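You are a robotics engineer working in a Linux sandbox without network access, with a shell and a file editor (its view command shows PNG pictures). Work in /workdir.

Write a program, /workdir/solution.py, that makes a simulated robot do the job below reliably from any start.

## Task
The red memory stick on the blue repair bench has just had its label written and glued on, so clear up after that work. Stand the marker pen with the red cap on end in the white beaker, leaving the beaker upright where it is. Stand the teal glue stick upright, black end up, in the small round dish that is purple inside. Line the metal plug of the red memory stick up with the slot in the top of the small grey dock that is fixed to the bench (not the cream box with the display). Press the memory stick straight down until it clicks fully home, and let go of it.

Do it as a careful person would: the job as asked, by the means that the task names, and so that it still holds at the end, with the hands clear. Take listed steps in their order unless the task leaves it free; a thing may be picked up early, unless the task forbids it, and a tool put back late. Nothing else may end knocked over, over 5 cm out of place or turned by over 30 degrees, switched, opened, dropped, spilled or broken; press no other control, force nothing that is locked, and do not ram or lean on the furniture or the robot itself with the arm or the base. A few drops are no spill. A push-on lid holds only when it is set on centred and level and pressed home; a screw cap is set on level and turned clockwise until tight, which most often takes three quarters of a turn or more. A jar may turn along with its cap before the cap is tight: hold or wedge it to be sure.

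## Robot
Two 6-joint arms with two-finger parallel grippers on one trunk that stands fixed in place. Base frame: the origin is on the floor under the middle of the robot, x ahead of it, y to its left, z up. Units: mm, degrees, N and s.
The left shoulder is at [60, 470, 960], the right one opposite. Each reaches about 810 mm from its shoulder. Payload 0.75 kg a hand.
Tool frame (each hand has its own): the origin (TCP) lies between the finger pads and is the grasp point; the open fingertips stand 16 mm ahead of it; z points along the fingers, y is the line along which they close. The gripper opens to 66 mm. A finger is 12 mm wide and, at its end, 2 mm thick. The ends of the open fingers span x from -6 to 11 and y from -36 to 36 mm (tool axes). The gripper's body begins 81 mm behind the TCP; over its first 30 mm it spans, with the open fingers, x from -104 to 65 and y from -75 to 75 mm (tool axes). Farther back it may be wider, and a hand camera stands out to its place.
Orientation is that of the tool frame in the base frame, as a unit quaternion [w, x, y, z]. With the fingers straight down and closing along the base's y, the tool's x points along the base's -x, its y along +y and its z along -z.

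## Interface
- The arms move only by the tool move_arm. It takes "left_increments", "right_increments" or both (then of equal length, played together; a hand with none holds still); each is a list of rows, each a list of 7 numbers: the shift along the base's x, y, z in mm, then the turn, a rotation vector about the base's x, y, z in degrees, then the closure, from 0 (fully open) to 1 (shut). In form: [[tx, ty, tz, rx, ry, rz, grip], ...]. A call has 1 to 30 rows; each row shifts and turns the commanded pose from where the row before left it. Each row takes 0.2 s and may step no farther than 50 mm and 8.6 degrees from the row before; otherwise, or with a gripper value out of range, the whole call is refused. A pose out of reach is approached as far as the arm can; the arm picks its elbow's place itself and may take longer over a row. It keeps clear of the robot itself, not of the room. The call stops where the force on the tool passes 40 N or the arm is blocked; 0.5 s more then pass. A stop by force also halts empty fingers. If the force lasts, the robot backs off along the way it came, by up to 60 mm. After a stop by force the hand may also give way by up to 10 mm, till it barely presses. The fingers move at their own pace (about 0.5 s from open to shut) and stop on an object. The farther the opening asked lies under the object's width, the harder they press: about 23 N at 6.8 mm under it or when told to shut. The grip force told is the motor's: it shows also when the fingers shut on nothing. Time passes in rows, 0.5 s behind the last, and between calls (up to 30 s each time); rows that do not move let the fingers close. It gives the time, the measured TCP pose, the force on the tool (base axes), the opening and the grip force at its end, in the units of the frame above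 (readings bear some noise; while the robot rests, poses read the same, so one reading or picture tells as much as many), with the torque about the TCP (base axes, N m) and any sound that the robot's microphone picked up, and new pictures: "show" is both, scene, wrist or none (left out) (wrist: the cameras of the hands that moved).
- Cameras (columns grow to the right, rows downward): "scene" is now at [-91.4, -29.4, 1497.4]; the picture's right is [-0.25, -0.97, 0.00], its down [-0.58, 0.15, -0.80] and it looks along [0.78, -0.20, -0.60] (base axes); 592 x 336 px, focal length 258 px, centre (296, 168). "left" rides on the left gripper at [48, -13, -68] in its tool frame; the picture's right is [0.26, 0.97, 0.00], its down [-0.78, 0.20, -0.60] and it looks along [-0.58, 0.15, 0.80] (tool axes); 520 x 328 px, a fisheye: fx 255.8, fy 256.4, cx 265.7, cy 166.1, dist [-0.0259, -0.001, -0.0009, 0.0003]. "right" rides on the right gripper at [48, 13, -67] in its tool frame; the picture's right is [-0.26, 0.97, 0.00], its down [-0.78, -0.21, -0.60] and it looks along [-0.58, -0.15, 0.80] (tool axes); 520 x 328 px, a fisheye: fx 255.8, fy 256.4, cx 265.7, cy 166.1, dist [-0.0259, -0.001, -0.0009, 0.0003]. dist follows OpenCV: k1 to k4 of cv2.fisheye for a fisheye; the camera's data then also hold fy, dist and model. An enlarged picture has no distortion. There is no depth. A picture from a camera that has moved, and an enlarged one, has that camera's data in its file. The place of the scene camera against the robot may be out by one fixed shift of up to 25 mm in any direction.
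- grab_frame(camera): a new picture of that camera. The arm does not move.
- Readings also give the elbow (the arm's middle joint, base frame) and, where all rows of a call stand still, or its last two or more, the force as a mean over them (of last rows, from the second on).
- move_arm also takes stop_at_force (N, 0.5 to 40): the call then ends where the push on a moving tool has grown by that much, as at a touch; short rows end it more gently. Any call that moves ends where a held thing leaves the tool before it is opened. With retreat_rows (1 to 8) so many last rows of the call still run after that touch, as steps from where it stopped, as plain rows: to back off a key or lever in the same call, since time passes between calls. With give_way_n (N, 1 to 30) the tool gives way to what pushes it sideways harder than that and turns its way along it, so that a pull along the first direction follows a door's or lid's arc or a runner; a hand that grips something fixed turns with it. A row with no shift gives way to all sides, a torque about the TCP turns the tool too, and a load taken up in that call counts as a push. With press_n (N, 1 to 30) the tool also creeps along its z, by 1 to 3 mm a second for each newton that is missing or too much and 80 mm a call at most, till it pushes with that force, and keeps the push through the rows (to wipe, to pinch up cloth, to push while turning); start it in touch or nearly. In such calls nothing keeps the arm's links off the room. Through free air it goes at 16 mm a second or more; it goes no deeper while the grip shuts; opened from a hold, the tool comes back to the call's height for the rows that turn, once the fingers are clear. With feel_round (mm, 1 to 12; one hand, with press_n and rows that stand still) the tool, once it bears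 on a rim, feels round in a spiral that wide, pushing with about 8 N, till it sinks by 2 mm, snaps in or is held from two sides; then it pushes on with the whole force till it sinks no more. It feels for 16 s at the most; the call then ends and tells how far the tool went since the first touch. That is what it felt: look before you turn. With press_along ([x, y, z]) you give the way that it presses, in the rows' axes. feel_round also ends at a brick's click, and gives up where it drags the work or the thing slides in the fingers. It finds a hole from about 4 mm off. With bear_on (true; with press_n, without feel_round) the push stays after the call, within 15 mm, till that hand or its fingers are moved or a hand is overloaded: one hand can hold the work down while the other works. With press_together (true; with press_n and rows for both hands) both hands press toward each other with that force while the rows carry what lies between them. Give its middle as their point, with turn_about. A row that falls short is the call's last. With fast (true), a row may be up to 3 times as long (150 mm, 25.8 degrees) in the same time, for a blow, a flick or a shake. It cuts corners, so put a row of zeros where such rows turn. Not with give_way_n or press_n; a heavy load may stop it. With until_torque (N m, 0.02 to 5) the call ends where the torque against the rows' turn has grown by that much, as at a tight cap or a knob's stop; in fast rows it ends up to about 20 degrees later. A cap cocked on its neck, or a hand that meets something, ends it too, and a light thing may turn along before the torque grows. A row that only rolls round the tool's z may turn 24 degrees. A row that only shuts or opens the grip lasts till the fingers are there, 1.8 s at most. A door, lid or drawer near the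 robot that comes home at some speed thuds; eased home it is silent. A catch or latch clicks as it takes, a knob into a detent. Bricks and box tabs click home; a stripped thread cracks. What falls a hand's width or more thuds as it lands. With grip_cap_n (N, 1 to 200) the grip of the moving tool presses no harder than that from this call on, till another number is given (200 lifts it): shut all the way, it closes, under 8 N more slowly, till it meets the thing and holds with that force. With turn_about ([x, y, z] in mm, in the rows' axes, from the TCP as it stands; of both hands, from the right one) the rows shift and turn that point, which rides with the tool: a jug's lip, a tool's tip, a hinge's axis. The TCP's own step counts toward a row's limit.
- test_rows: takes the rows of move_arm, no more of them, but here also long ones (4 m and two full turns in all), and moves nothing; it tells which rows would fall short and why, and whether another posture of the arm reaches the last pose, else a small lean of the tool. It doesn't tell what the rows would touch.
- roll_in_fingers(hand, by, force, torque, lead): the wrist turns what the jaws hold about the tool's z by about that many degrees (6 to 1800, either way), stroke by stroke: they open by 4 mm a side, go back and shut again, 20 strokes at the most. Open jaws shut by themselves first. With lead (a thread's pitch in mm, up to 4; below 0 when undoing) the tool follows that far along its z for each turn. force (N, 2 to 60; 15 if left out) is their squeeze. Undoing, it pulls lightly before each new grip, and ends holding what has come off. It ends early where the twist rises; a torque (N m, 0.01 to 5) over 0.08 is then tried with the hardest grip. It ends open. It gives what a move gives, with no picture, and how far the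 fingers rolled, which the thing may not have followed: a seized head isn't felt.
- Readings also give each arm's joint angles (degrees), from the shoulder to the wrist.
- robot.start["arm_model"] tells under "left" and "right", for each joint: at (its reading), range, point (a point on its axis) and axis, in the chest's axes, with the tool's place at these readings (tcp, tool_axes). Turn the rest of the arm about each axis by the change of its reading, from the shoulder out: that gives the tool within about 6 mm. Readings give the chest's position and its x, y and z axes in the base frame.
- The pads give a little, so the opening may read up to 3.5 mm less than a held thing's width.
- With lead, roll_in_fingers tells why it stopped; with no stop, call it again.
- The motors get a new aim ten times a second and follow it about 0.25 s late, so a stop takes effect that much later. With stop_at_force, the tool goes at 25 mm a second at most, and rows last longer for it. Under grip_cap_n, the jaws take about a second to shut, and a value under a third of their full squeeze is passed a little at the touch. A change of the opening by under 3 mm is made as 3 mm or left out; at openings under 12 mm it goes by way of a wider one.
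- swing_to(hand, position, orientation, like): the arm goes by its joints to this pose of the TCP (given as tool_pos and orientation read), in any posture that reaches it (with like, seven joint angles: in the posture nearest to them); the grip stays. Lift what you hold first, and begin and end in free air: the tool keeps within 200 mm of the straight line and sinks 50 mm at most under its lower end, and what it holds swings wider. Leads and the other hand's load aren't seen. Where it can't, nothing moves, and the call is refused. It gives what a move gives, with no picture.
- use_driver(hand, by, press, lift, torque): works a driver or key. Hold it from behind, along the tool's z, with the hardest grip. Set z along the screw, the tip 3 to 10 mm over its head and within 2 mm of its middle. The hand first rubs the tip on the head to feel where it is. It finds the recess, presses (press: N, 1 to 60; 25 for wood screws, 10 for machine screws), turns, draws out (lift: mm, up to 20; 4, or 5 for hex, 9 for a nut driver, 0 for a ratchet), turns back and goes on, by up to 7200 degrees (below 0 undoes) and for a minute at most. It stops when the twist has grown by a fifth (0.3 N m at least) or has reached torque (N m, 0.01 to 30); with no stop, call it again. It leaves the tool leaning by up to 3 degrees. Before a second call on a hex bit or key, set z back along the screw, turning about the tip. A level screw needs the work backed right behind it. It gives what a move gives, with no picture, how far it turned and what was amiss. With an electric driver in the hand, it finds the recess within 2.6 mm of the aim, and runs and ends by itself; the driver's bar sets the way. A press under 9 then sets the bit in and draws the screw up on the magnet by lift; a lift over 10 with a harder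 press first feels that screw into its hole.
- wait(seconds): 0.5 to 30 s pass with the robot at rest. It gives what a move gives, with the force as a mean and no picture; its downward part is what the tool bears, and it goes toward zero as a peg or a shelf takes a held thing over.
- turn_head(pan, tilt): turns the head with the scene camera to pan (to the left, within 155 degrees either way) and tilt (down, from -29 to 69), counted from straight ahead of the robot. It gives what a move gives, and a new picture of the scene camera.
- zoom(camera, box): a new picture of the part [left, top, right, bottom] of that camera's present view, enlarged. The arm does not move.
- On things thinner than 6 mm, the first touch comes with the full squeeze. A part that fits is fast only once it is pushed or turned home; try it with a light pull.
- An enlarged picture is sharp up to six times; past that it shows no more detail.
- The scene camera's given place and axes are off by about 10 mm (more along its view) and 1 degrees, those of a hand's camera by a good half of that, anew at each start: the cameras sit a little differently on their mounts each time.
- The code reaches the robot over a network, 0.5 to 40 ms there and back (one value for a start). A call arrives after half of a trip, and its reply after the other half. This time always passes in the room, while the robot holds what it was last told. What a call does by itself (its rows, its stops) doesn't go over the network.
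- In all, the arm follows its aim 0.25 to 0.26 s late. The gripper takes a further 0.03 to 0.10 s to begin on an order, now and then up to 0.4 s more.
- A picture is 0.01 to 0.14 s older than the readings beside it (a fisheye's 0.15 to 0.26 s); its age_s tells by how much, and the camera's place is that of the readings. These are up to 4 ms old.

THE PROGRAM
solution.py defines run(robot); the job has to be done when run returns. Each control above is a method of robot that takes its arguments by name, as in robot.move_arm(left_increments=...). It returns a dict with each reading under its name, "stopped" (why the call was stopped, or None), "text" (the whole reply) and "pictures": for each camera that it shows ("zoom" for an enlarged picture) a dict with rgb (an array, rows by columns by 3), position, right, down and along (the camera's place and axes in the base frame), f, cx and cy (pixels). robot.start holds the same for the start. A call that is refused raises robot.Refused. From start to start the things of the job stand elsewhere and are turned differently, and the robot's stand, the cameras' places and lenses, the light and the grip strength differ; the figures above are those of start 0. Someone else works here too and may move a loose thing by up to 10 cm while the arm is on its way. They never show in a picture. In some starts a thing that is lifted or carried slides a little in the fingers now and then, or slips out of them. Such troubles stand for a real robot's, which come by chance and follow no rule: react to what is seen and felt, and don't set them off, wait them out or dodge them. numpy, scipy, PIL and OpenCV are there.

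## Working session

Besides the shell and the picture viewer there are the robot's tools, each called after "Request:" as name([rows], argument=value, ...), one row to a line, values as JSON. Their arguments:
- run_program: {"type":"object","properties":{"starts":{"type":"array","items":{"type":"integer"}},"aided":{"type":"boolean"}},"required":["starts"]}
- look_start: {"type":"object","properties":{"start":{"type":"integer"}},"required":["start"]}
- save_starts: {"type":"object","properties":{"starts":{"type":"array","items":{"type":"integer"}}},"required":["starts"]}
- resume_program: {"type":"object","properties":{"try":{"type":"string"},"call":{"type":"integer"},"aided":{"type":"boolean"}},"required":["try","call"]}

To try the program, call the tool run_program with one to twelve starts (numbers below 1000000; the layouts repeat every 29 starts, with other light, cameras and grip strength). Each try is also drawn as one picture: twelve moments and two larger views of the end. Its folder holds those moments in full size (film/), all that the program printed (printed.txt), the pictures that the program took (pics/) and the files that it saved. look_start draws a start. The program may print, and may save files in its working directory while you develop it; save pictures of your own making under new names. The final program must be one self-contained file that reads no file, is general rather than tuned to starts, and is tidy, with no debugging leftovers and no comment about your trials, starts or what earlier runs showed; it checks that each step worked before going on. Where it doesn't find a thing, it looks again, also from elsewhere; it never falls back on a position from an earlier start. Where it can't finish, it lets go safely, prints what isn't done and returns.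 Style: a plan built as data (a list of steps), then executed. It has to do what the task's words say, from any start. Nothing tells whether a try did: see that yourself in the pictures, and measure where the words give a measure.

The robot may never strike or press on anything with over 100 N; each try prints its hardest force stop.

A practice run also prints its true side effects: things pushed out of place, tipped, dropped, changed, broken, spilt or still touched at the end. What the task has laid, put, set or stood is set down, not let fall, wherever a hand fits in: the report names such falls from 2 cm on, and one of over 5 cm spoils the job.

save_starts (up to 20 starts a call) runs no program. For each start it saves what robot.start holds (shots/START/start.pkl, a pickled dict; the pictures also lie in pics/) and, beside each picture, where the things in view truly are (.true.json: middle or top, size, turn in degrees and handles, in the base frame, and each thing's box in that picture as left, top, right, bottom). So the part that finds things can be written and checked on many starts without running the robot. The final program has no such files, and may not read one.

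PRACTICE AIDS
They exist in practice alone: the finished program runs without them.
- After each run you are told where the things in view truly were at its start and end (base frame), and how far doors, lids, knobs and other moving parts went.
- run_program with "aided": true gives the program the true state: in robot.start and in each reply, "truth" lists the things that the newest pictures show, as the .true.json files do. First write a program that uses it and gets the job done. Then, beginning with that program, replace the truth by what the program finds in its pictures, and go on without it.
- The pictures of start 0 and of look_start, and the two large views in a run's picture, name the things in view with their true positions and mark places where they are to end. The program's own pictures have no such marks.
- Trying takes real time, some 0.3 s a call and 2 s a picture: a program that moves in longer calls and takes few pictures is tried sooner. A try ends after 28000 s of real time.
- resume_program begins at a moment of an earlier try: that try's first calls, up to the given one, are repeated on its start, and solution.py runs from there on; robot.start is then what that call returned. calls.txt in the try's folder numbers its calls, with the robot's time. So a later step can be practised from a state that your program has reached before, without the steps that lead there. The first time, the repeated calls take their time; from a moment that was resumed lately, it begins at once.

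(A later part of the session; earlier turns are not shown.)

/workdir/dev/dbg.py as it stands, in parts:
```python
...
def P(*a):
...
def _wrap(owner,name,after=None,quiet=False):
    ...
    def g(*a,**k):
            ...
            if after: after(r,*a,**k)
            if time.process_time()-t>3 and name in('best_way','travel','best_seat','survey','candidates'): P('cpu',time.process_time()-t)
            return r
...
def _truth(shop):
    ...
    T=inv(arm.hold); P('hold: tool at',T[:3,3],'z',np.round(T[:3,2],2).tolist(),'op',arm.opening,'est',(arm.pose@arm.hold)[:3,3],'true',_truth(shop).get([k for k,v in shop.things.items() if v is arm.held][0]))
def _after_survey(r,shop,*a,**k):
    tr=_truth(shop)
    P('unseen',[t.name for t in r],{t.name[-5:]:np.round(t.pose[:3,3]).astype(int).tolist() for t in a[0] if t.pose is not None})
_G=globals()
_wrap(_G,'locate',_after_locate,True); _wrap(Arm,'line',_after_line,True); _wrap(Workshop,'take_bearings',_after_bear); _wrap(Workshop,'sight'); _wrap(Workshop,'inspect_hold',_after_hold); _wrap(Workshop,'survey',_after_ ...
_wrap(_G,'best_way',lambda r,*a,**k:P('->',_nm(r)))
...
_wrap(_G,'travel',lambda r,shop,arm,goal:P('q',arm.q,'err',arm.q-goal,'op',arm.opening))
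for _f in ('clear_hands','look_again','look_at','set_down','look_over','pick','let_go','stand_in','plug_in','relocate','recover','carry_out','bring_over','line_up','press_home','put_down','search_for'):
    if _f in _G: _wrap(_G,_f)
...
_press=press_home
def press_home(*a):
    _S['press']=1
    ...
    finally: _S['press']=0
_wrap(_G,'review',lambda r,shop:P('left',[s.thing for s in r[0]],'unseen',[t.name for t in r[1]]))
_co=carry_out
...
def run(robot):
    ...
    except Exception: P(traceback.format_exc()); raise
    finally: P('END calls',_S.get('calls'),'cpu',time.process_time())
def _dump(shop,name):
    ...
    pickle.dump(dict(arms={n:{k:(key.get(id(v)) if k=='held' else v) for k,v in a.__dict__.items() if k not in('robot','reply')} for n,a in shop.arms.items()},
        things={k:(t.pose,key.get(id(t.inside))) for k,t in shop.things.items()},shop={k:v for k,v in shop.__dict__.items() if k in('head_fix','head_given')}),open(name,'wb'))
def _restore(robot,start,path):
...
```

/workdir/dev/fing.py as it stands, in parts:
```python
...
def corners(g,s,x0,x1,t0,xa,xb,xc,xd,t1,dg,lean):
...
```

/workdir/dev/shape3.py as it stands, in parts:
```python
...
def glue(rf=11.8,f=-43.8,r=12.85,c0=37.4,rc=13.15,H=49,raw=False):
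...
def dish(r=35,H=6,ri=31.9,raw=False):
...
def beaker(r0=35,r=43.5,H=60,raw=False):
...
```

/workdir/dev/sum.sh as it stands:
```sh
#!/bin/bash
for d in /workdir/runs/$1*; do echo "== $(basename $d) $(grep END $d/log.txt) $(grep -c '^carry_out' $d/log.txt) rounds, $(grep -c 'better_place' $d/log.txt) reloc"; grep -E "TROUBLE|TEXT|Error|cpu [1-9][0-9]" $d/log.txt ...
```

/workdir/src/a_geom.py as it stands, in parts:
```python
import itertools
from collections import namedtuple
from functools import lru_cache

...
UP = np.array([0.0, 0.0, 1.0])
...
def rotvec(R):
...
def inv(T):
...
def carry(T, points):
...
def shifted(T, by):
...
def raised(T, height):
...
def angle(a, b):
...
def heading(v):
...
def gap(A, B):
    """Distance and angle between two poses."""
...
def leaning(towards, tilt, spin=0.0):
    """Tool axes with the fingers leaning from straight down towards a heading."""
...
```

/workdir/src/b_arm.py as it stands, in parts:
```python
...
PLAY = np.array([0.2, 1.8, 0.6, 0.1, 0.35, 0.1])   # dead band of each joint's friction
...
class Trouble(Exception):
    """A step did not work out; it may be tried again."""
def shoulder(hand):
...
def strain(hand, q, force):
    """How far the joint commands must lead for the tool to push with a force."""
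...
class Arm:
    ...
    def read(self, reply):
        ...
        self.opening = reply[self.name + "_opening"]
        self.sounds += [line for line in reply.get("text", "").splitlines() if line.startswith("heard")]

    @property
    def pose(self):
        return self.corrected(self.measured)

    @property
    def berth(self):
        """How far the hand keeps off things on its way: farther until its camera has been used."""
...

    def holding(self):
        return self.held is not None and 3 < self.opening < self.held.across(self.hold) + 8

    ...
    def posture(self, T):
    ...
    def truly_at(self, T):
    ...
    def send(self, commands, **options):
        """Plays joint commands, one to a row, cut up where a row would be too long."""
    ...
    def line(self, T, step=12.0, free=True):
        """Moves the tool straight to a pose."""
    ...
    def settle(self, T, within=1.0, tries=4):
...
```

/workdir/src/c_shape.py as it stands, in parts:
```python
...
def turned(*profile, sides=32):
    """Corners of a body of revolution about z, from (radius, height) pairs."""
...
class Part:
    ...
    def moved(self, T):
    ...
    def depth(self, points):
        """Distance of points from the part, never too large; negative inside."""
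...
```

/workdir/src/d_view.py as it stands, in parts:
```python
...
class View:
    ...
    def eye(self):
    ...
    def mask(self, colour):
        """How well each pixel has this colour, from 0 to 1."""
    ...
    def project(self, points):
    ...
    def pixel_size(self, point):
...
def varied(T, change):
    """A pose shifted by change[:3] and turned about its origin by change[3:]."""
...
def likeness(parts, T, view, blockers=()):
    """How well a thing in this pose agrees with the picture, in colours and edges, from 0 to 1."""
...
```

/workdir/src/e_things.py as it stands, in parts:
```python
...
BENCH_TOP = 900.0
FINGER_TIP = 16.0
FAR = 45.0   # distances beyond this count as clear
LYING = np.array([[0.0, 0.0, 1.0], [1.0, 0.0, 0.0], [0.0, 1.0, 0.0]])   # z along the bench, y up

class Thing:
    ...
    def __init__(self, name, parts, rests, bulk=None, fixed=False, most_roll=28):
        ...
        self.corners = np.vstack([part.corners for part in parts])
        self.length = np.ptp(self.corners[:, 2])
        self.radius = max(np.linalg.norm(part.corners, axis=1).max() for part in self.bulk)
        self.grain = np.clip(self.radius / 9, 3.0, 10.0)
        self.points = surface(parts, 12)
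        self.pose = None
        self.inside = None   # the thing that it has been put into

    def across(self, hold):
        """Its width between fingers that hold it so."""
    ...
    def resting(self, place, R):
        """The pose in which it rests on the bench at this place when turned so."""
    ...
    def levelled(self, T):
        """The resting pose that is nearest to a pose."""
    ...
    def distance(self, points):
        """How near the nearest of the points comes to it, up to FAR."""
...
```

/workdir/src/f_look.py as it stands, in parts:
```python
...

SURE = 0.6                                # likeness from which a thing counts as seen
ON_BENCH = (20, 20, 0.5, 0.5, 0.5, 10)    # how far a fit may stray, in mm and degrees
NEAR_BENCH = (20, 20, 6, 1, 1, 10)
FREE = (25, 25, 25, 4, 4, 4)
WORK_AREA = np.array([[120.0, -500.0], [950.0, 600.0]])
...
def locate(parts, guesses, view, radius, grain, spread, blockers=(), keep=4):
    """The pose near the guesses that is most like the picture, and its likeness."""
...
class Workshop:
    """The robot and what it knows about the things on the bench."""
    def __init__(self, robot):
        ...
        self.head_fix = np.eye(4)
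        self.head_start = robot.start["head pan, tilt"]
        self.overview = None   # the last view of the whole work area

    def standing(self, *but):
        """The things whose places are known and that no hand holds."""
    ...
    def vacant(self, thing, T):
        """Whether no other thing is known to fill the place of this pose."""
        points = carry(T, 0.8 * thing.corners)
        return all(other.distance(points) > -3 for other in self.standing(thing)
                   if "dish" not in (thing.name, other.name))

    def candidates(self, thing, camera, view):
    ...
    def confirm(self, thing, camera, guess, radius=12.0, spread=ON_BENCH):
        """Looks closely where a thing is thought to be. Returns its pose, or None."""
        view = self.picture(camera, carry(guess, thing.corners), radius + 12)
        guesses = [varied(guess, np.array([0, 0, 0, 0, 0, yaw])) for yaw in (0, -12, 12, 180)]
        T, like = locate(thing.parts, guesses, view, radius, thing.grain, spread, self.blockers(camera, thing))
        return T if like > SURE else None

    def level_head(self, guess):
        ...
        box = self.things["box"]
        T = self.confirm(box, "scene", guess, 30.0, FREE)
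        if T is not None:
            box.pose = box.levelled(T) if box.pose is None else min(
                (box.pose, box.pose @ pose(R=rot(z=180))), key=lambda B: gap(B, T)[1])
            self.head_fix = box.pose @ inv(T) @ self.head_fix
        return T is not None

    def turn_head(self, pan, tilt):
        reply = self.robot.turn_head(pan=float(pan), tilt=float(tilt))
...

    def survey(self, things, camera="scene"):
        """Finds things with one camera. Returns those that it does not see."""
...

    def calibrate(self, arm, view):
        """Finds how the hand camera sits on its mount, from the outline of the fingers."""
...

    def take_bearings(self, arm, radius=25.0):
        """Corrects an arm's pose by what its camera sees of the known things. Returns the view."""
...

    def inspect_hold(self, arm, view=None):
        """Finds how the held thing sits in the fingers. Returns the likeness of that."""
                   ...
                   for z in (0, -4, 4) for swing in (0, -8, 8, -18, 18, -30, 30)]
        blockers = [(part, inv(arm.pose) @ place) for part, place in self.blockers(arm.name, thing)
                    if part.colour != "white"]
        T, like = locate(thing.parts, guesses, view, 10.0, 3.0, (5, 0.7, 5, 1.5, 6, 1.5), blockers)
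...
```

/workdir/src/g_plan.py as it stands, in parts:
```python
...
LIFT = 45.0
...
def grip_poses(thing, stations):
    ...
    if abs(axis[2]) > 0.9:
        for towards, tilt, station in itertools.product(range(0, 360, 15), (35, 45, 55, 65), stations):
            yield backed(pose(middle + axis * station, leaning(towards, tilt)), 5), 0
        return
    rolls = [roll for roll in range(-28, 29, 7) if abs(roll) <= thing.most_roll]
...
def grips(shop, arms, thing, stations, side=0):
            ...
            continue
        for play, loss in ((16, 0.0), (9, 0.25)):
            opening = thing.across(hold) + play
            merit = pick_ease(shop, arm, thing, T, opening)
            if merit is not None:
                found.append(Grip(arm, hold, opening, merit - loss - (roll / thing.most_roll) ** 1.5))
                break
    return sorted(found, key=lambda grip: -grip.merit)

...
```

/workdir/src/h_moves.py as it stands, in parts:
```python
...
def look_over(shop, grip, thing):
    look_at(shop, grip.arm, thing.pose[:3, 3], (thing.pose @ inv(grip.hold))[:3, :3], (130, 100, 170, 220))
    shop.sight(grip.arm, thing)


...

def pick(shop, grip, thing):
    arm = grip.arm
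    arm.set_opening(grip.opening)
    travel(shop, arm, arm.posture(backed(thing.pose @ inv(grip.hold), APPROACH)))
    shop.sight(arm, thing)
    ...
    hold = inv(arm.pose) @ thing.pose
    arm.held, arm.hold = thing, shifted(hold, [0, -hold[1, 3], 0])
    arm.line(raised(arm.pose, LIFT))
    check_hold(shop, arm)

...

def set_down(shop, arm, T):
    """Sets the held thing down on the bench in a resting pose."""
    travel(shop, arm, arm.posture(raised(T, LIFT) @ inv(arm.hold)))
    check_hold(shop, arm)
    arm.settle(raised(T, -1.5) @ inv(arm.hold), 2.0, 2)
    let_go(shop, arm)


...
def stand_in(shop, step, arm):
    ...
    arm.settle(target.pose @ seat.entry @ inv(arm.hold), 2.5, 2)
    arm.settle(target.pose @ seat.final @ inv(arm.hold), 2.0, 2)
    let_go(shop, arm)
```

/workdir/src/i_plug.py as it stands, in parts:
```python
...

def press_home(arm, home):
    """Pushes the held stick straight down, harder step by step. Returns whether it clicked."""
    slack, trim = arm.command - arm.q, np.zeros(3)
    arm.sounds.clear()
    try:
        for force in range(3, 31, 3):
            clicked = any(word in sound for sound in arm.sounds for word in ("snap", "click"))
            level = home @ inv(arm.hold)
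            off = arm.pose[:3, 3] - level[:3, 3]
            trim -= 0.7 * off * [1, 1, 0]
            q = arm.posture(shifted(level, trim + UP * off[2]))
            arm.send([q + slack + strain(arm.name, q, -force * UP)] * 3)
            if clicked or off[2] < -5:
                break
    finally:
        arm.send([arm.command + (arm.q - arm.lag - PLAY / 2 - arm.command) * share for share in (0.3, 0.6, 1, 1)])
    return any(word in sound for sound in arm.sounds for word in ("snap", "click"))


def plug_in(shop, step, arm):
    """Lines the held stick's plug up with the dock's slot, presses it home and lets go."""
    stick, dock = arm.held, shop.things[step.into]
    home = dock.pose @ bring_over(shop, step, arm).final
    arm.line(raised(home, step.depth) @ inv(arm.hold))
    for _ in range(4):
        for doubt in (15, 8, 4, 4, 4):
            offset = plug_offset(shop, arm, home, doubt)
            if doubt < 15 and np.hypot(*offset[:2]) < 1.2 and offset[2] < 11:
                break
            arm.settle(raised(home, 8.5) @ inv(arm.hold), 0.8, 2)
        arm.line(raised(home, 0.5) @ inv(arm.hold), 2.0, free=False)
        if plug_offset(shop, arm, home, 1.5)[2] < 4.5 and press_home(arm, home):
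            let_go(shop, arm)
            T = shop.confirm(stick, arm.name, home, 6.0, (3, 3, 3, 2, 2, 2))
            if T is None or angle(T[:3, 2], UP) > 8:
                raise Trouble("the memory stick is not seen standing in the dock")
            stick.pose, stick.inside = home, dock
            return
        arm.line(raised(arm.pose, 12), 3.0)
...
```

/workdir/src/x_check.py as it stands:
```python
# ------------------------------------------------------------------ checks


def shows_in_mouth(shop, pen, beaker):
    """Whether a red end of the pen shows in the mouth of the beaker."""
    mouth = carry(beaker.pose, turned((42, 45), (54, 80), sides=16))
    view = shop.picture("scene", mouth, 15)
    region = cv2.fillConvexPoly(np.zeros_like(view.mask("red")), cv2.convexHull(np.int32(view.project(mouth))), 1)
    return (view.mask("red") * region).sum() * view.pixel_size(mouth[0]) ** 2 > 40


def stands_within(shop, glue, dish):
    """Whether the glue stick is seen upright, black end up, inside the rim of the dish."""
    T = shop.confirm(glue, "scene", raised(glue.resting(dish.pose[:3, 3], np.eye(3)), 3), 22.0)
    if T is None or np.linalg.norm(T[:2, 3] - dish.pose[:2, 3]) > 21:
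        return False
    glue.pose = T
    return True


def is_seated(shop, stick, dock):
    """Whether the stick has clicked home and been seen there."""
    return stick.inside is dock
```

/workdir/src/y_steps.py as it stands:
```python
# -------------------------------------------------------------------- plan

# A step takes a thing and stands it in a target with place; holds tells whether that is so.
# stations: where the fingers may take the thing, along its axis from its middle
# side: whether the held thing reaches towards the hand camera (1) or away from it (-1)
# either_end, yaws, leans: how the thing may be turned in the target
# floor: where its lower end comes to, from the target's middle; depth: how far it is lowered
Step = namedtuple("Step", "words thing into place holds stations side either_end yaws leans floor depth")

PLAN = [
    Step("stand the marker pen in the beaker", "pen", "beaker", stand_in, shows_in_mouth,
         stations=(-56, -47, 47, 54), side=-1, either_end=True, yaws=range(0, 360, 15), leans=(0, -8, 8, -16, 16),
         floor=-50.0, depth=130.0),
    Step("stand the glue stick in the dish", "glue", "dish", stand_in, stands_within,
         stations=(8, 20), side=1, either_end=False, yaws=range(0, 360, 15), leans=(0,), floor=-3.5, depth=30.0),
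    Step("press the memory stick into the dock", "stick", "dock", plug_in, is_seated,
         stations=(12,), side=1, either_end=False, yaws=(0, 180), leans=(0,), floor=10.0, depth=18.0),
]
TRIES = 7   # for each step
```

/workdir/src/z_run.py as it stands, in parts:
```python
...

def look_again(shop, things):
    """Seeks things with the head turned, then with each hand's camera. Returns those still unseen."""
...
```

```bash
cd /workdir; cp -r src /tmp/src_019; python3 - <<'E'
import re
def sub(f,a,b,n=1):
    s=open(f).read(); assert s.count(a)>=1,(f,a); open(f,'w').write(s.replace(a,b) if n==0 else s.replace(a,b,n))
sub('src/a_geom.py','import itertools\n','import itertools\nimport re\n')
sub('src/b_arm.py','''        self.sounds += [line for line in reply.get("text", "").splitlines() if line.startswith("heard")]
''','''        for heard in re.findall(r"^heard.*", reply.get("text", ""), re.MULTILINE):
            self.sounds += re.findall(r"snap|click|pop", heard)
''')
sub('src/b_arm.py','''    def holding(self):''','''    @property
    def clicked(self):
        """Whether a catch has been heard to take, and not to come undone since."""
        return self.sounds[-1:] in (["snap"], ["click"])

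    def holding(self):''')
sub('src/e_things.py','''        self.inside = None   # the thing that it has been put into
''','''        self.inside = None     # the thing that it stands in
        self.clicked = False   # whether it has clicked home there
        self.failed = []       # the grips with which it has come to nothing
''')
sub('src/e_things.py','''        self.length = np.ptp(self.corners[:, 2])
''','''        self.length = np.ptp(self.corners[:, 2])
        self.round = np.isclose(*np.ptp(self.corners[:, :2], axis=0))
''')
s=open('src/f_look.py').read()
s=s.replace('''SURE = 0.6                                # likeness from which a thing counts as seen
''','''SEEN, CLEAR = 0.6, 0.75                   # likeness from which a thing counts as seen, and as beyond doubt
''').replace('SURE','SEEN')
s=s.replace('''        self.head_start = robot.start["head pan, tilt"]
''','')
s=s.replace('''        points = carry(T, 0.8 * thing.corners)
        return all(other.distance(points) > -3 for other in self.standing(thing)
                   if "dish" not in (thing.name, other.name))
''','''        points = carry(T, 0.8 * thing.points)
        return all(part.depth(carry(inv(other.pose), points)).min() > -3
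                   for other in self.standing(thing) for part in other.parts
                   if "dish" not in (thing.name, other.name) and other.inside is not thing)
''')
s=s.replace('''Returns its pose, or None."""''','''Returns its pose and the likeness."""''')
s=s.replace('''        T, like = locate(thing.parts, guesses, view, radius, thing.grain, spread, self.blockers(camera, thing))
        return T if like > SEEN else None
''','''        return locate(thing.parts, guesses, view, radius, thing.grain, spread, self.blockers(camera, thing))
''')
s=s.replace('''        T = self.confirm(box, "scene", guess, 30.0, FREE)
        if T is not None:
''','''        T, like = self.confirm(box, "scene", guess, 30.0, FREE)
        if like > SEEN:
''').replace('''        return T is not None

    def turn_head''','''        return like > SEEN

    def turn_head''')
a=s.index('    def survey('); b=s.index('    def calibrate(')
s=s[:a]+'''    def find(self, thing, camera="scene"):
        """Seeks a resting thing with one camera, first where it was. Returns whether it is seen."""
        box = self.things["box"]
        if box.pose is None and not (camera == "scene" and any(
                self.level_head(T) for T in self.candidates(box, camera, self.picture(camera)))):
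            return False

        def guesses():
            if thing.pose is not None:
                yield thing.levelled(thing.pose)
            yield from self.candidates(thing, camera, self.picture(camera, carry(box.pose, box.corners), 260))
            yield from self.candidates(thing, camera, self.picture(camera))

        best = SEEN
        for guess in guesses():
            T, like = self.confirm(thing, camera, guess)
            if like > best and self.vacant(thing, T):
                best, thing.pose = like, thing.levelled(T)
            if best > CLEAR:
                break
        return best > SEEN

'''+s[b:]
a=s.index('    def take_bearings('); b=s.index('    def inspect_hold(')
s=s[:a]+'''    def take_bearings(self, arm):
        """Corrects an arm's pose by what its camera sees of the known things."""
        view = self.picture(arm.name)
        if arm.mount is None:
            self.calibrate(arm, view)
        things = [thing for thing in self.standing() if not thing.inside]
        origin = pose(np.mean([thing.pose[:3, 3] for thing in things], axis=0))
        parts = [part.moved(inv(origin) @ thing.pose) for thing in things for part in thing.parts]
        guesses = [varied(origin, np.array([0, 0, z, 0, 0, yaw])) for z in (0, -12, 12) for yaw in (0, -4, 4)]
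        blockers = self.blockers(arm.name, *self.standing())
        T, like = locate(parts, guesses, view, 25.0 if arm.shift.any() else 49.0, 7.0, FREE, blockers, keep=2)
        if like > 0.45:
            arm.truly_at(origin @ inv(T) @ arm.pose)

    def sight(self, arm, thing):
        """Finds a resting thing exactly, with the camera of a hand that is near it."""
        T, like = self.confirm(thing, arm.name, thing.pose, 16.0, NEAR_BENCH)
        now = thing.pose if thing.inside else thing.levelled(T)
        if like < SEEN or gap(now, thing.pose)[1] > 25:
            raise Trouble(f"the {thing.name} is not where it was")
        thing.pose = now
        arm.shift += now[:3, 3] - T[:3, 3]

    def watch(self, arm, thing):
        """Finds a loose thing once more, and seeks it afresh if it has been moved."""
        try:
            self.sight(arm, thing)
        except Trouble:
            if not any(self.find(thing, camera) for camera in ("scene", arm.name)):
                raise

'''+s[b:]
s=s.replace('''for part, place in self.blockers(arm.name, thing)
                    if part.colour != "white"]''','''for part, place in self.blockers(arm.name, thing)]''')
open('src/f_look.py','w').write(s)

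sub('src/g_plan.py','''        for towards, tilt, station in itertools.product(range(0, 360, 15), (35, 45, 55, 65), stations):
            yield backed(pose(middle + axis * station, leaning(towards, tilt)), 5), 0
''','''        turns = range(0, 360, 15 if thing.round else 180)
        for turn, tilt, station in itertools.product(turns, (35, 45, 55, 65), stations):
            yield backed(pose(middle + axis * station, leaning(heading(thing.pose[:3, 1]) + turn, tilt)), 5), 0
''')
sub('src/g_plan.py','''        for play, loss in ((16, 0.0), (9, 0.25)):
            opening = thing.across(hold) + play
            merit = pick_ease(shop, arm, thing, T, opening)
            if merit is not None:
                found.append(Grip(arm, hold, opening, merit - loss - (roll / thing.most_roll) ** 1.5))
                break
''','''        loss = (roll / thing.most_roll) ** 1.5 + sum(
            0.4 for failed in thing.failed if failed.arm is arm and gap(failed.hold, hold)[1] < 9)
        for play, tightness in ((16, 0.0), (9, 0.25)):
            opening = thing.across(hold) + play
            merit = pick_ease(shop, arm, thing, T, opening)
            if merit is not None:
                found.append(Grip(arm, hold, opening, merit - loss - tightness))
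                break
''')

sub('src/h_moves.py','''    look_at(shop, grip.arm, thing.pose[:3, 3], (thing.pose @ inv(grip.hold))[:3, :3], (130, 100, 170, 220))
    shop.sight(grip.arm, thing)
''','''    """Brings a hand near a thing, and makes sure that nothing has been moved meanwhile."""
    look_at(shop, grip.arm, thing.pose[:3, 3], (thing.pose @ inv(grip.hold))[:3, :3], (130, 100, 170, 220))
    for other in shop.standing(thing):
        if not other.fixed and not other.inside and other.pose[2, 3] > BENCH_TOP + 30:
            shop.find(other)
    shop.sight(grip.arm, thing)
''')
sub('src/h_moves.py','''def pick(shop, grip, thing):
    arm = grip.arm
''','''def pick(shop, grip, thing):
    """Takes a thing between the fingers and lifts it."""
    arm = grip.arm
''')
sub('src/h_moves.py','''    arm.held, arm.hold = thing, shifted(hold, [0, -hold[1, 3], 0])
''','''    arm.held, arm.hold = thing, shifted(hold, [0, -hold[1, 3], 0])
    thing.inside, thing.clicked = None, False
''')
sub('src/h_moves.py','''def set_down(shop, arm, T):
    """Sets the held thing down on the bench in a resting pose."""
    travel(shop, arm, arm.posture(raised(T, LIFT) @ inv(arm.hold)))
    check_hold(shop, arm)
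    arm.settle(raised(T, -1.5) @ inv(arm.hold), 2.0, 2)
    let_go(shop, arm)
''','''def lower(shop, arm, T):
    """Lowers the held thing into a pose, makes up for any sliding in the fingers, and lets go."""
    for _ in range(3):
        hold = arm.hold
        arm.settle(T @ inv(hold), 2.0, 2)
        check_hold(shop, arm)
        if max(gap(hold, arm.hold)) < 4:
            break
    let_go(shop, arm)


def set_down(shop, arm, T):
    """Sets the held thing down on the bench in a resting pose."""
    travel(shop, arm, arm.posture(raised(T, LIFT) @ inv(arm.hold)))
    check_hold(shop, arm)
    lower(shop, arm, raised(T, -1.5))
''')
sub('src/h_moves.py','''    arm.settle(target.pose @ seat.final @ inv(arm.hold), 2.0, 2)
    let_go(shop, arm)
''','''    lower(shop, arm, target.pose @ seat.final)
''')
s=open('src/i_plug.py').read().replace('SURE','SEEN')
a=s.index('def press_home')
s=s[:a]+'''def press_home(arm, home):
    """Pushes the held stick straight down, harder step by step, then eases off to a light push."""
    slack, trim = arm.command - arm.q, np.zeros(3)
    level = home @ inv(arm.hold)
    arm.sounds.clear()
    for force in range(3, 31, 3):
        clicked, off = arm.clicked, arm.pose[:3, 3] - level[:3, 3]
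        trim -= 0.7 * off * [1, 1, 0]
        q = arm.posture(shifted(level, trim + UP * off[2]))
        arm.send([q + slack + strain(arm.name, q, -force * UP)] * 3)
        if clicked or off[2] < -5:
            break
    light = arm.q - arm.lag - PLAY / 2 + strain(arm.name, arm.q, -7 * UP)
    arm.send([arm.command + (light - arm.command) * share for share in (0.3, 0.6, 1, 1)])


def plug_in(shop, step, arm):
    """Lines the held stick's plug up with the dock's slot, presses it home and lets go."""
    stick, dock = arm.held, shop.things[step.into]
    home = dock.pose @ bring_over(shop, step, arm).final
    arm.line(raised(home, step.depth) @ inv(arm.hold))
    for _ in range(4):
        for doubt in (15, 8, 4, 4, 4):
            offset = plug_offset(shop, arm, home, doubt)
            if doubt < 15 and np.hypot(*offset[:2]) < 1.2 and offset[2] < 11:
                break
            arm.settle(raised(home, 8.5) @ inv(arm.hold), 0.8, 2)
        arm.line(raised(home, 0.5) @ inv(arm.hold), 2.0, free=False)
        if plug_offset(shop, arm, home, 1.5)[2] < 4.5:
            press_home(arm, home)
            if arm.clicked:
                let_go(shop, arm)
                stick.pose, stick.inside, stick.clicked = home, dock, arm.clicked
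                return
        arm.line(raised(arm.pose, 12), 3.0)
        check_hold(shop, arm)
    raise Trouble("the memory stick does not click home")
'''
open('src/i_plug.py','w').write(s)

open('src/x_check.py','w').write('''

# ------------------------------------------------------------------ checks


def pen_in_beaker(shop, pen, beaker, camera):
    """Whether a red end of the pen shows in the mouth of the beaker."""
    mouth = carry(beaker.pose, turned((42, 45), (54, 80), sides=16))
    view = shop.picture(camera, mouth, 15)
    region = cv2.fillConvexPoly(np.zeros_like(view.mask("red")), cv2.convexHull(np.int32(view.project(mouth))), 1)
    if (view.mask("red") * region).sum() * view.pixel_size(mouth[0]) ** 2 < 40:
        return False
    pen.pose = raised(beaker.pose, 12)
    return True


def glue_in_dish(shop, glue, dish, camera):
    """Whether the glue stick is seen upright, black end up, inside the rim of the dish."""
    T, like = shop.confirm(glue, camera, raised(glue.resting(dish.pose[:3, 3], np.eye(3)), 3), 22.0)
    if like < SEEN or np.linalg.norm(T[:2, 3] - dish.pose[:2, 3]) > 21:
        return False
    glue.pose = T
    return True


def stick_in_dock(shop, stick, dock, camera):
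    """Whether the memory stick is seen standing in the slot of the dock."""
    home = raised(dock.pose, SLOT_FLOOR + stick.length / 2)
    T, like = shop.confirm(stick, camera, home, 4.0, (3, 3, 1, 2, 2, 2))
    if like < SEEN or gap(T, home)[0] > 6:
        return False
    stick.pose = home
    return True
''')
sub('src/e_things.py','FINGER_TIP = 16.0\n','FINGER_TIP = 16.0\nSLOT_FLOOR = 10.0   # how far above the middle of the dock the plug ends when it is home\n')
open('src/y_steps.py','w').write('''

# -------------------------------------------------------------------- plan

# A step takes a thing and stands it in a target, by place; check tells whether it is seen there.
#   clicks: whether it must also have clicked home
#   stations: where the fingers may take the thing, along its axis from its middle
#   side: whether the held thing reaches towards the hand camera (1) or away from it (-1)
#   either_end, yaws, leans: how the thing may be turned in the target
#   floor: where its lower end comes to, from the target's middle
#   depth: how far it is lowered
Step = namedtuple("Step", "words thing into place check clicks stations side either_end yaws leans floor depth")

PLAN = [
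    Step("stand the marker pen in the beaker", "pen", "beaker", stand_in, pen_in_beaker, clicks=False,
         stations=(-56, -47, 47, 54), side=-1, either_end=True, yaws=range(0, 360, 15),
         leans=(0, -8, 8, -16, 16), floor=-50.0, depth=130.0),
    Step("stand the glue stick in the dish", "glue", "dish", stand_in, glue_in_dish, clicks=False,
         stations=(8, 20), side=1, either_end=False, yaws=range(0, 360, 15),
         leans=(0,), floor=-3.5, depth=30.0),
    Step("press the memory stick into the dock", "stick", "dock", plug_in, stick_in_dock, clicks=True,
         stations=(12,), side=1, either_end=False, yaws=(0, 180),
         leans=(0,), floor=SLOT_FLOOR, depth=18.0),
]
TRIES = 7   # for each step
DONE, OPEN, UNSEEN = "done", "open", "unseen"
''')
s=open('src/z_run.py').read()
a=s.index('def look_again')
s=s[:a]+'''def viewpoints(shop):
    """Cameras to look with, one after another: the head as it is, the head turned, then each hand."""
    yield "scene"
    known = [thing.pose[:3, 3] for thing in shop.standing()]
    middle = np.mean(known, axis=0) if known else np.r_[WORK_AREA.mean(0), BENCH_TOP]
    ray = middle - shop.head_given[:3, 3]
    for aside in (0, -20, 20):
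        shop.turn_head(heading(ray) + aside, angle(ray, UP) - 90)
        yield "scene"
    for arm in shop.arms.values() if known else ():
        point = middle + 0.2 * (shoulder(arm.name) - middle) * [1, 1, 0]
        look_at(shop, arm, point, leaning(heading(point - shoulder(arm.name)), 5), (220, 170, 270))
        yield arm.name
        travel(shop, arm, arm.parked)


def assess(shop, step, camera, found):
    """What one camera tells about a step. found collects the targets that have been seen afresh."""
    thing, target = shop.things[step.thing], shop.things[step.into]
    if target not in found and not shop.find(target, camera):
        return UNSEEN
    found.add(target)
    thing.inside = target if thing.pose is not None and step.check(shop, thing, target, camera) else None
    if thing.inside:
        return DONE if thing.clicked == step.clicks else OPEN
    return OPEN if shop.find(thing, camera) else UNSEEN


def review(shop, wanted):
    """Looks at the whole job afresh, from elsewhere too while one of the wanted steps is unseen."""
    states, found = dict.fromkeys(PLAN, UNSEEN), set()
    for camera in viewpoints(shop):
        states.update({step: assess(shop, step, camera, found) for step in PLAN if states[step] == UNSEEN})
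        if all(states[step] != UNSEEN for step in wanted):
            break
    clear_hands(shop)
    return states


def carry_out(shop, step):
    """Does one step. Where its thing lies awkwardly, it is first set down in a better place."""
    thing = shop.things[step.thing]
    shop.overview = shop.picture("scene")
    grip = best_way(shop, step, shop.arms.values(), {})
    if not thing.inside and (grip is None or grip.merit < FAIR_MERIT):
        way, spot = better_place(shop, step)
        if way:
            thing.failed.append(way)
            look_over(shop, way, thing)
            pick(shop, way, thing)
            set_down(shop, way.arm, spot)
            thing.failed.pop()
            clear_hands(shop)
            shop.find(thing)
            grip = best_way(shop, step, shop.arms.values(), {})
    if grip is None:
        raise Trouble(f"no hand can take the {thing.name} so as to {step.words}")
    try:
        look_over(shop, grip, thing)
        grip = best_way(shop, step, [grip.arm], {}) or grip
        pick(shop, grip, thing)
        step.place(shop, step, grip.arm)
    finally:
        thing.failed.append(grip)


def run(robot):
    shop = Workshop(robot)
    tries, states = dict.fromkeys(PLAN, TRIES), dict.fromkeys(PLAN, UNSEEN)
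    for _ in range(TRIES * len(PLAN) + 5):
        try:
            clear_hands(shop)
            wanted = [step for step in PLAN if tries[step] > 0]
            states = review(shop, wanted)
            step = next((step for step in wanted if states[step] != DONE), None)
            if step is None:
                break
            tries[step] -= 1 if states[step] == OPEN else 4
            if states[step] == UNSEEN:
                raise Trouble(f"the things are not seen that it takes to {step.words}")
            carry_out(shop, step)
        except (Trouble, robot.Refused) as trouble:
            print(f"Trouble: {trouble}")
    for step, state in states.items():
        print(f"{'Done' if state == DONE else 'Not done'}: {step.words}")
'''
open('src/z_run.py','w').write(s)

s=open('dev/dbg.py').read()
s=s.replace('''def _after_survey(r,shop,*a,**k):
    tr=_truth(shop)
    P('unseen',[t.name for t in r],{t.name[-5:]:np.round(t.pose[:3,3]).astype(int).tolist() for t in a[0] if t.pose is not None})''','''def _after_survey(r,shop,t,*a,**k):
    P('found' if r else 'UNSEEN',None if t.pose is None else (t.pose[:3,3],np.round(t.pose[:3,2],2).tolist()),_truth(shop).get([k for k,v in shop.things.items() if v is t][0]))''')
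s=s.replace("_wrap(Workshop,'survey',_after_survey)","_wrap(Workshop,'find',_after_survey); _wrap(Workshop,'turn_head')").replace("'survey','candidates'","'find','candidates'")
s=s.replace("_wrap(_G,'review',lambda r,shop:P('left',[s.thing for s in r[0]],'unseen',[t.name for t in r[1]]))","_wrap(_G,'review',lambda r,*a:P('STATES',list(r.values())))\n_lk=likeness\n_cal=Workshop.calibrate\ndef _c(shop,arm,view):\n    got=[]\n    _G['likeness']=lambda *a:got.append(_lk(*a)) or got[-1]\n    try: _cal(shop,arm,view)\n    finally: _G['likeness']=_lk; P('calib',np.round(got,2).tolist(),None if arm.mount is None else (arm.mount[:3,3],rotvec(arm.mount[:3,:3])))\nWorkshop.calibrate=_c")
s=s.replace("'put_down','search_for'","'lower'")
s=s.replace("finally: P('END calls',_S.get('calls'),'cpu',time.process_time())","finally: P('END calls',_S.get('calls'),'cpu',time.process_time(),'stick',_truth(None).get('stick'))")
s=s.replace("{k:(t.pose,key.get(id(t.inside))) for k,t in shop.things.items()}","{k:(t.pose,key.get(id(t.inside))) for k,t in shop.things.items()}")
open('dev/dbg.py','w').write(s)
E
sed -i 's/grep -v "All steps"/grep -v "^Done"/' dev/sum.sh; cat dev/mk.sh; dev/mk.sh dev/dbg.py; python3 -c "import solution"; python3 -m pyflakes src/*.py 2>/dev/null | head -3
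```

```text
#!/bin/bash
cat /workdir/src/*.py "$@" > /workdir/solution.py
```

Request:
run_program(starts=[50,46,31,33,36,38,40,42], aided=true)

```text
start 50: the program ran to its end; ended at 379 s after 395 calls; force stops 0; side effects: none; picture: runs/020_start50/film.png
truly, at the start (base frame, mm): marker pen middle [530.0, -16.0, 909.0], turned -57.0 degrees; rinsing beaker middle [657.0, -159.0, 960.0], turned 164.0 degrees; bed glue dauber middle [536.0, 163.0, 949.0], turned -80.0 degrees; glue dish middle [610.0, 74.0, 906.0], turned -179.0 degrees; memory stick dock middle [587.0, 163.0, 915.0], turned -135.0 degrees; memory stick middle [453.0, 85.0, 904.0], turned 135.0 degrees; first aid cabinet door middle [464.0, -606.0, 1530.0], turned to 0.0 degrees (shut 0.0, open 105.0)
truly, at the end (base frame, mm): marker pen middle [642.0, -167.0, 970.0], turned -178.0 degrees; rinsing beaker middle [653.0, -162.0, 960.0], turned 164.0 degrees; bed glue dauber middle [609.0, 74.0, 952.0], turned -94.0 degrees; glue dish middle [610.0, 74.0, 906.0], turned -179.0 degrees; memory stick dock middle [587.0, 163.0, 915.0], turned -135.0 degrees; memory stick middle [587.0, 163.0, 946.0], turned 45.0 degrees; timing belt middle [742.0, 332.0, 903.0], turned -133.0 degrees
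truly, parts that move: first aid cabinet door turns from 0 (shut) to 105 (open) degrees: 0 at the start, 0 to 0 on the way, 0 at the end; writer file dial turns from 0 (shut) to 120 (open) degrees: 0 at the start, 0 to 0 on the way, 0 at the end; writer copy button slides from 0 (shut) to 3 (open) mm: -0 at the start, -0 to -0 on the way, -0 at the end; laptop power button slides from 0 (shut) to 2 (open) mm: -0 at the start, -0 to -0 on the way, -0 at the end
Trouble: the things are not seen that it takes to stand the marker pen in the beaker
Trouble: the things are not seen that it takes to stand the marker pen in the beaker
Not done: stand the marker pen in the beaker
Done: stand the glue stick in the dish
Done: press the memory stick into the dock

start 46: the program ran to its end; ended at 290 s after 335 calls; force stops 0; side effects: none; picture: runs/020_start46/film.png
truly, at the start (base frame, mm): marker pen middle [482.0, -35.0, 909.0], turned -47.0 degrees; rinsing beaker middle [665.0, -215.0, 960.0], turned 136.0 degrees; bed glue dauber middle [576.0, 95.0, 949.0], turned -154.0 degrees; glue dish middle [511.0, 26.0, 906.0], turned -136.0 degrees; memory stick dock middle [552.0, 127.0, 915.0], turned -135.0 degrees
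truly, at the end (base frame, mm): marker pen middle [661.0, -215.0, 971.0], turned -13.0 degrees; rinsing beaker middle [665.0, -215.0, 960.0], turned 136.0 degrees; bed glue dauber middle [508.0, 27.0, 952.0], turned -153.0 degrees; glue dish middle [511.0, 26.0, 906.0], turned -136.0 degrees; memory stick dock middle [552.0, 127.0, 915.0], turned -135.0 degrees
truly, parts that move: writer file dial turns from 0 (shut) to 120 (open) degrees: 0 at the start, 0 to 0 on the way, 0 at the end; writer copy button slides from 0 (shut) to 3 (open) mm: -0 at the start, -0 to -0 on the way, -0 at the end; laptop power button slides from 0 (shut) to 2 (open) mm: -0 at the start, -0 to -0 on the way, -0 at the end
Trouble: the things are not seen that it takes to stand the marker pen in the beaker
Trouble: the things are not seen that it takes to stand the marker pen in the beaker
Not done: stand the marker pen in the beaker
Done: stand the glue stick in the dish
Done: press the memory stick into the dock

start 31: the program ran to its end; ended at 379 s after 407 calls; force stops 0; side effects: none; picture: runs/020_start31/film.png
truly, at the start (base frame, mm): marker pen middle [467.0, -33.0, 909.0], turned -31.0 degrees; rinsing beaker middle [626.0, -183.0, 960.0], turned 122.0 degrees; bed glue dauber middle [467.0, 139.0, 949.0], turned 158.0 degrees; glue dish middle [566.0, 25.0, 906.0], turned 116.0 degrees; memory stick dock middle [552.0, 127.0, 915.0], turned -135.0 degrees; first aid cabinet door middle [429.0, -642.0, 1530.0], turned to 0.0 degrees (shut 0.0, open 105.0)
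truly, at the end (base frame, mm): marker pen middle [623.0, -178.0, 971.0], turned 12.0 degrees; rinsing beaker middle [626.0, -183.0, 960.0], turned 122.0 degrees; bed glue dauber middle [566.0, 26.0, 952.0], turned 158.0 degrees; glue dish middle [566.0, 25.0, 906.0], turned 116.0 degrees; memory stick dock middle [552.0, 127.0, 915.0], turned -135.0 degrees
truly, parts that move: first aid cabinet door turns from 0 (shut) to 105 (open) degrees: 0 at the start, 0 to 0 on the way, 0 at the end; writer file dial turns from 0 (shut) to 120 (open) degrees: 0 at the start, 0 to 0 on the way, 0 at the end; writer copy button slides from 0 (shut) to 3 (open) mm: -0 at the start, -0 to -0 on the way, -0 at the end; laptop power button slides from 0 (shut) to 2 (open) mm: -0 at the start, -0 to -0 on the way, -0 at the end
Trouble: the things are not seen that it takes to stand the marker pen in the beaker
Trouble: the things are not seen that it takes to stand the marker pen in the beaker
Trouble: the hand camera does not show the plug and the slot clearly
Not done: stand the marker pen in the beaker
Done: stand the glue stick in the dish
Done: press the memory stick into the dock

start 33: the program ran to its end; ended at 303 s after 344 calls; force stops 0; side effects: none; picture: runs/020_start33/film.png
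truly, at the start (base frame, mm): marker pen middle [442.0, -77.0, 909.0], turned 135.0 degrees; rinsing beaker middle [649.0, -190.0, 960.0], turned -53.0 degrees; bed glue dauber middle [470.0, 103.0, 949.0], turned 61.0 degrees; glue dish middle [541.0, 45.0, 906.0], turned 103.0 degrees; memory stick dock middle [552.0, 127.0, 915.0], turned -135.0 degrees; first aid cabinet door middle [429.0, -642.0, 1530.0], turned to 0.0 degrees (shut 0.0, open 105.0)
truly, at the end (base frame, mm): marker pen middle [633.0, -201.0, 972.0], turned -163.0 degrees; rinsing beaker middle [649.0, -190.0, 960.0], turned -53.0 degrees; bed glue dauber middle [539.0, 44.0, 952.0], turned 46.0 degrees; glue dish middle [541.0, 45.0, 906.0], turned 103.0 degrees; memory stick dock middle [552.0, 127.0, 915.0], turned -135.0 degrees
truly, parts that move: first aid cabinet door turns from 0 (shut) to 105 (open) degrees: 0 at the start, 0 to 0 on the way, 0 at the end; writer file dial turns from 0 (shut) to 120 (open) degrees: 0 at the start, 0 to 0 on the way, 0 at the end; writer copy button slides from 0 (shut) to 3 (open) mm: -0 at the start, -0 to -0 on the way, -0 at the end; laptop power button slides from 0 (shut) to 2 (open) mm: -0 at the start, -0 to -0 on the way, -0 at the end
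Trouble: the things are not seen that it takes to stand the marker pen in the beaker
Trouble: the things are not seen that it takes to stand the marker pen in the beaker
Not done: stand the marker pen in the beaker
Done: stand the glue stick in the dish
Done: press the memory stick into the dock

start 36: the program ran to its end; ended at 180 s after 132 calls; force stops 0; side effects: none; picture: runs/020_start36/film.png
truly, at the start (base frame, mm): marker pen middle [481.0, -14.0, 909.0], turned -37.0 degrees; rinsing beaker middle [697.0, -205.0, 960.0], turned -98.0 degrees; bed glue dauber middle [545.0, 226.0, 949.0], turned -86.0 degrees; glue dish middle [530.0, 52.0, 906.0], turned 51.0 degrees; memory stick dock middle [587.0, 163.0, 915.0], turned -135.0 degrees
truly, at the end (base frame, mm): marker pen middle [695.0, -203.0, 971.0], turned 23.0 degrees; rinsing beaker middle [697.0, -205.0, 960.0], turned -98.0 degrees; bed glue dauber middle [528.0, 53.0, 952.0], turned -102.0 degrees; glue dish middle [530.0, 52.0, 906.0], turned 51.0 degrees; memory stick dock middle [587.0, 163.0, 915.0], turned -135.0 degrees
truly, parts that move: writer file dial turns from 0 (shut) to 120 (open) degrees: 0 at the start, 0 to 0 on the way, 0 at the end; writer copy button slides from 0 (shut) to 3 (open) mm: -0 at the start, -0 to -0 on the way, -0 at the end; laptop power button slides from 0 (shut) to 2 (open) mm: -0 at the start, -0 to -0 on the way, -0 at the end
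Done: stand the marker pen in the beaker
Done: stand the glue stick in the dish
Done: press the memory stick into the dock

start 38: the program ran to its end; ended at 416 s after 350 calls; force stops 2, the hardest at 40 N; side effects: none; picture: runs/020_start38/film.png
truly, at the start (base frame, mm): marker pen middle [451.0, -66.0, 909.0], turned 141.0 degrees; rinsing beaker middle [598.0, -142.0, 960.0], turned -34.0 degrees; bed glue dauber middle [490.0, 26.0, 949.0], turned 139.0 degrees; glue dish middle [571.0, 44.0, 906.0], turned 37.0 degrees; memory stick dock middle [552.0, 127.0, 915.0], turned -135.0 degrees; first aid cabinet door middle [429.0, -642.0, 1530.0], turned to 0.0 degrees (shut 0.0, open 105.0)
truly, at the end (base frame, mm): marker pen middle [592.0, -141.0, 971.0], turned 122.0 degrees; rinsing beaker middle [598.0, -142.0, 960.0], turned -34.0 degrees; bed glue dauber middle [573.0, 42.0, 952.0], turned 135.0 degrees; glue dish middle [571.0, 44.0, 906.0], turned 37.0 degrees; memory stick dock middle [552.0, 127.0, 915.0], turned -135.0 degrees
truly, parts that move: first aid cabinet door turns from 0 (shut) to 105 (open) degrees: 0 at the start, 0 to 0 on the way, 0 at the end; writer copy button slides from 0 (shut) to 3 (open) mm: -0 at the start, -0 to -0 on the way, -0 at the end; writer file dial turns from 0 (shut) to 120 (open) degrees: 0 at the start, 0 to 0 on the way, 0 at the end; laptop power button slides from 0 (shut) to 2 (open) mm: -0 at the start, -0 to -0 on the way, -0 at the end
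Trouble: the right arm was stopped: stopped in row 5 (right hand): the force on the tool passed its limit at 40 N (the readings are from after the stop); the commanded pose is now the measured one
Trouble: the right arm was stopped: stopped in row 6 (right hand): the force on the tool passed its limit at 40 N (the readings are from after the stop); the commanded pose is now the measured one
Trouble: the right arm was stopped: stopped in row 5 (right hand): the held thing left the tool; the commanded pose is now the measured one
Trouble: the glue stick cannot be brought to its place as it is held
Done: stand the marker pen in the beaker
Done: stand the glue stick in the dish
Done: press the memory stick into the dock

start 40: the program ran to its end; ended at 304 s after 337 calls; force stops 0; side effects: none; picture: runs/020_start40/film.png
truly, at the start (base frame, mm): marker pen middle [479.0, -91.0, 909.0], turned -24.0 degrees; rinsing beaker middle [657.0, -207.0, 960.0], turned 42.0 degrees; bed glue dauber middle [489.0, 110.0, 949.0], turned 40.0 degrees; glue dish middle [572.0, 2.0, 906.0], turned -171.0 degrees; memory stick dock middle [587.0, 92.0, 915.0], turned -135.0 degrees
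truly, at the end (base frame, mm): marker pen middle [649.0, -205.0, 971.0], turned 35.0 degrees; rinsing beaker middle [657.0, -207.0, 960.0], turned 42.0 degrees; bed glue dauber middle [572.0, 2.0, 952.0], turned 11.0 degrees; glue dish middle [572.0, 2.0, 906.0], turned -171.0 degrees; memory stick dock middle [587.0, 92.0, 915.0], turned -135.0 degrees
truly, parts that move: writer file dial turns from 0 (shut) to 120 (open) degrees: 0 at the start, 0 to 0 on the way, 0 at the end; writer copy button slides from 0 (shut) to 3 (open) mm: -0 at the start, -0 to -0 on the way, -0 at the end; laptop power button slides from 0 (shut) to 2 (open) mm: -0 at the start, -0 to -0 on the way, -0 at the end
Trouble: the things are not seen that it takes to stand the marker pen in the beaker
Trouble: the things are not seen that it takes to stand the marker pen in the beaker
Not done: stand the marker pen in the beaker
Done: stand the glue stick in the dish
Done: press the memory stick into the dock

start 42: the program ran to its end; ended at 388 s after 423 calls; force stops 0; side effects: none; picture: runs/020_start42/film.png
truly, at the start (base frame, mm): marker pen middle [472.0, -45.0, 909.0], turned 154.0 degrees; rinsing beaker middle [635.0, -197.0, 960.0], turned -62.0 degrees; bed glue dauber middle [473.0, 73.0, 949.0], turned -80.0 degrees; glue dish middle [602.0, 78.0, 906.0], turned -145.0 degrees; memory stick dock middle [552.0, 127.0, 915.0], turned -135.0 degrees
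truly, at the end (base frame, mm): marker pen middle [634.0, -207.0, 969.0], turned 44.0 degrees; rinsing beaker middle [625.0, -210.0, 960.0], turned -56.0 degrees; bed glue dauber middle [601.0, 78.0, 952.0], turned -80.0 degrees; glue dish middle [602.0, 78.0, 906.0], turned -145.0 degrees; memory stick dock middle [552.0, 127.0, 915.0], turned -135.0 degrees
truly, parts that move: writer copy button slides from 0 (shut) to 3 (open) mm: -0 at the start, -0 to -0 on the way, -0 at the end; writer file dial turns from 0 (shut) to 120 (open) degrees: 0 at the start, 0 to 0 on the way, 0 at the end; laptop power button slides from 0 (shut) to 2 (open) mm: -0 at the start, -0 to -0 on the way, -0 at the end
Trouble: the things are not seen that it takes to stand the marker pen in the beaker
Trouble: the things are not seen that it takes to stand the marker pen in the beaker
Trouble: the glue stick cannot be brought to its place as it is held
Not done: stand the marker pen in the beaker
Done: stand the glue stick in the dish
Done: press the memory stick into the dock
```

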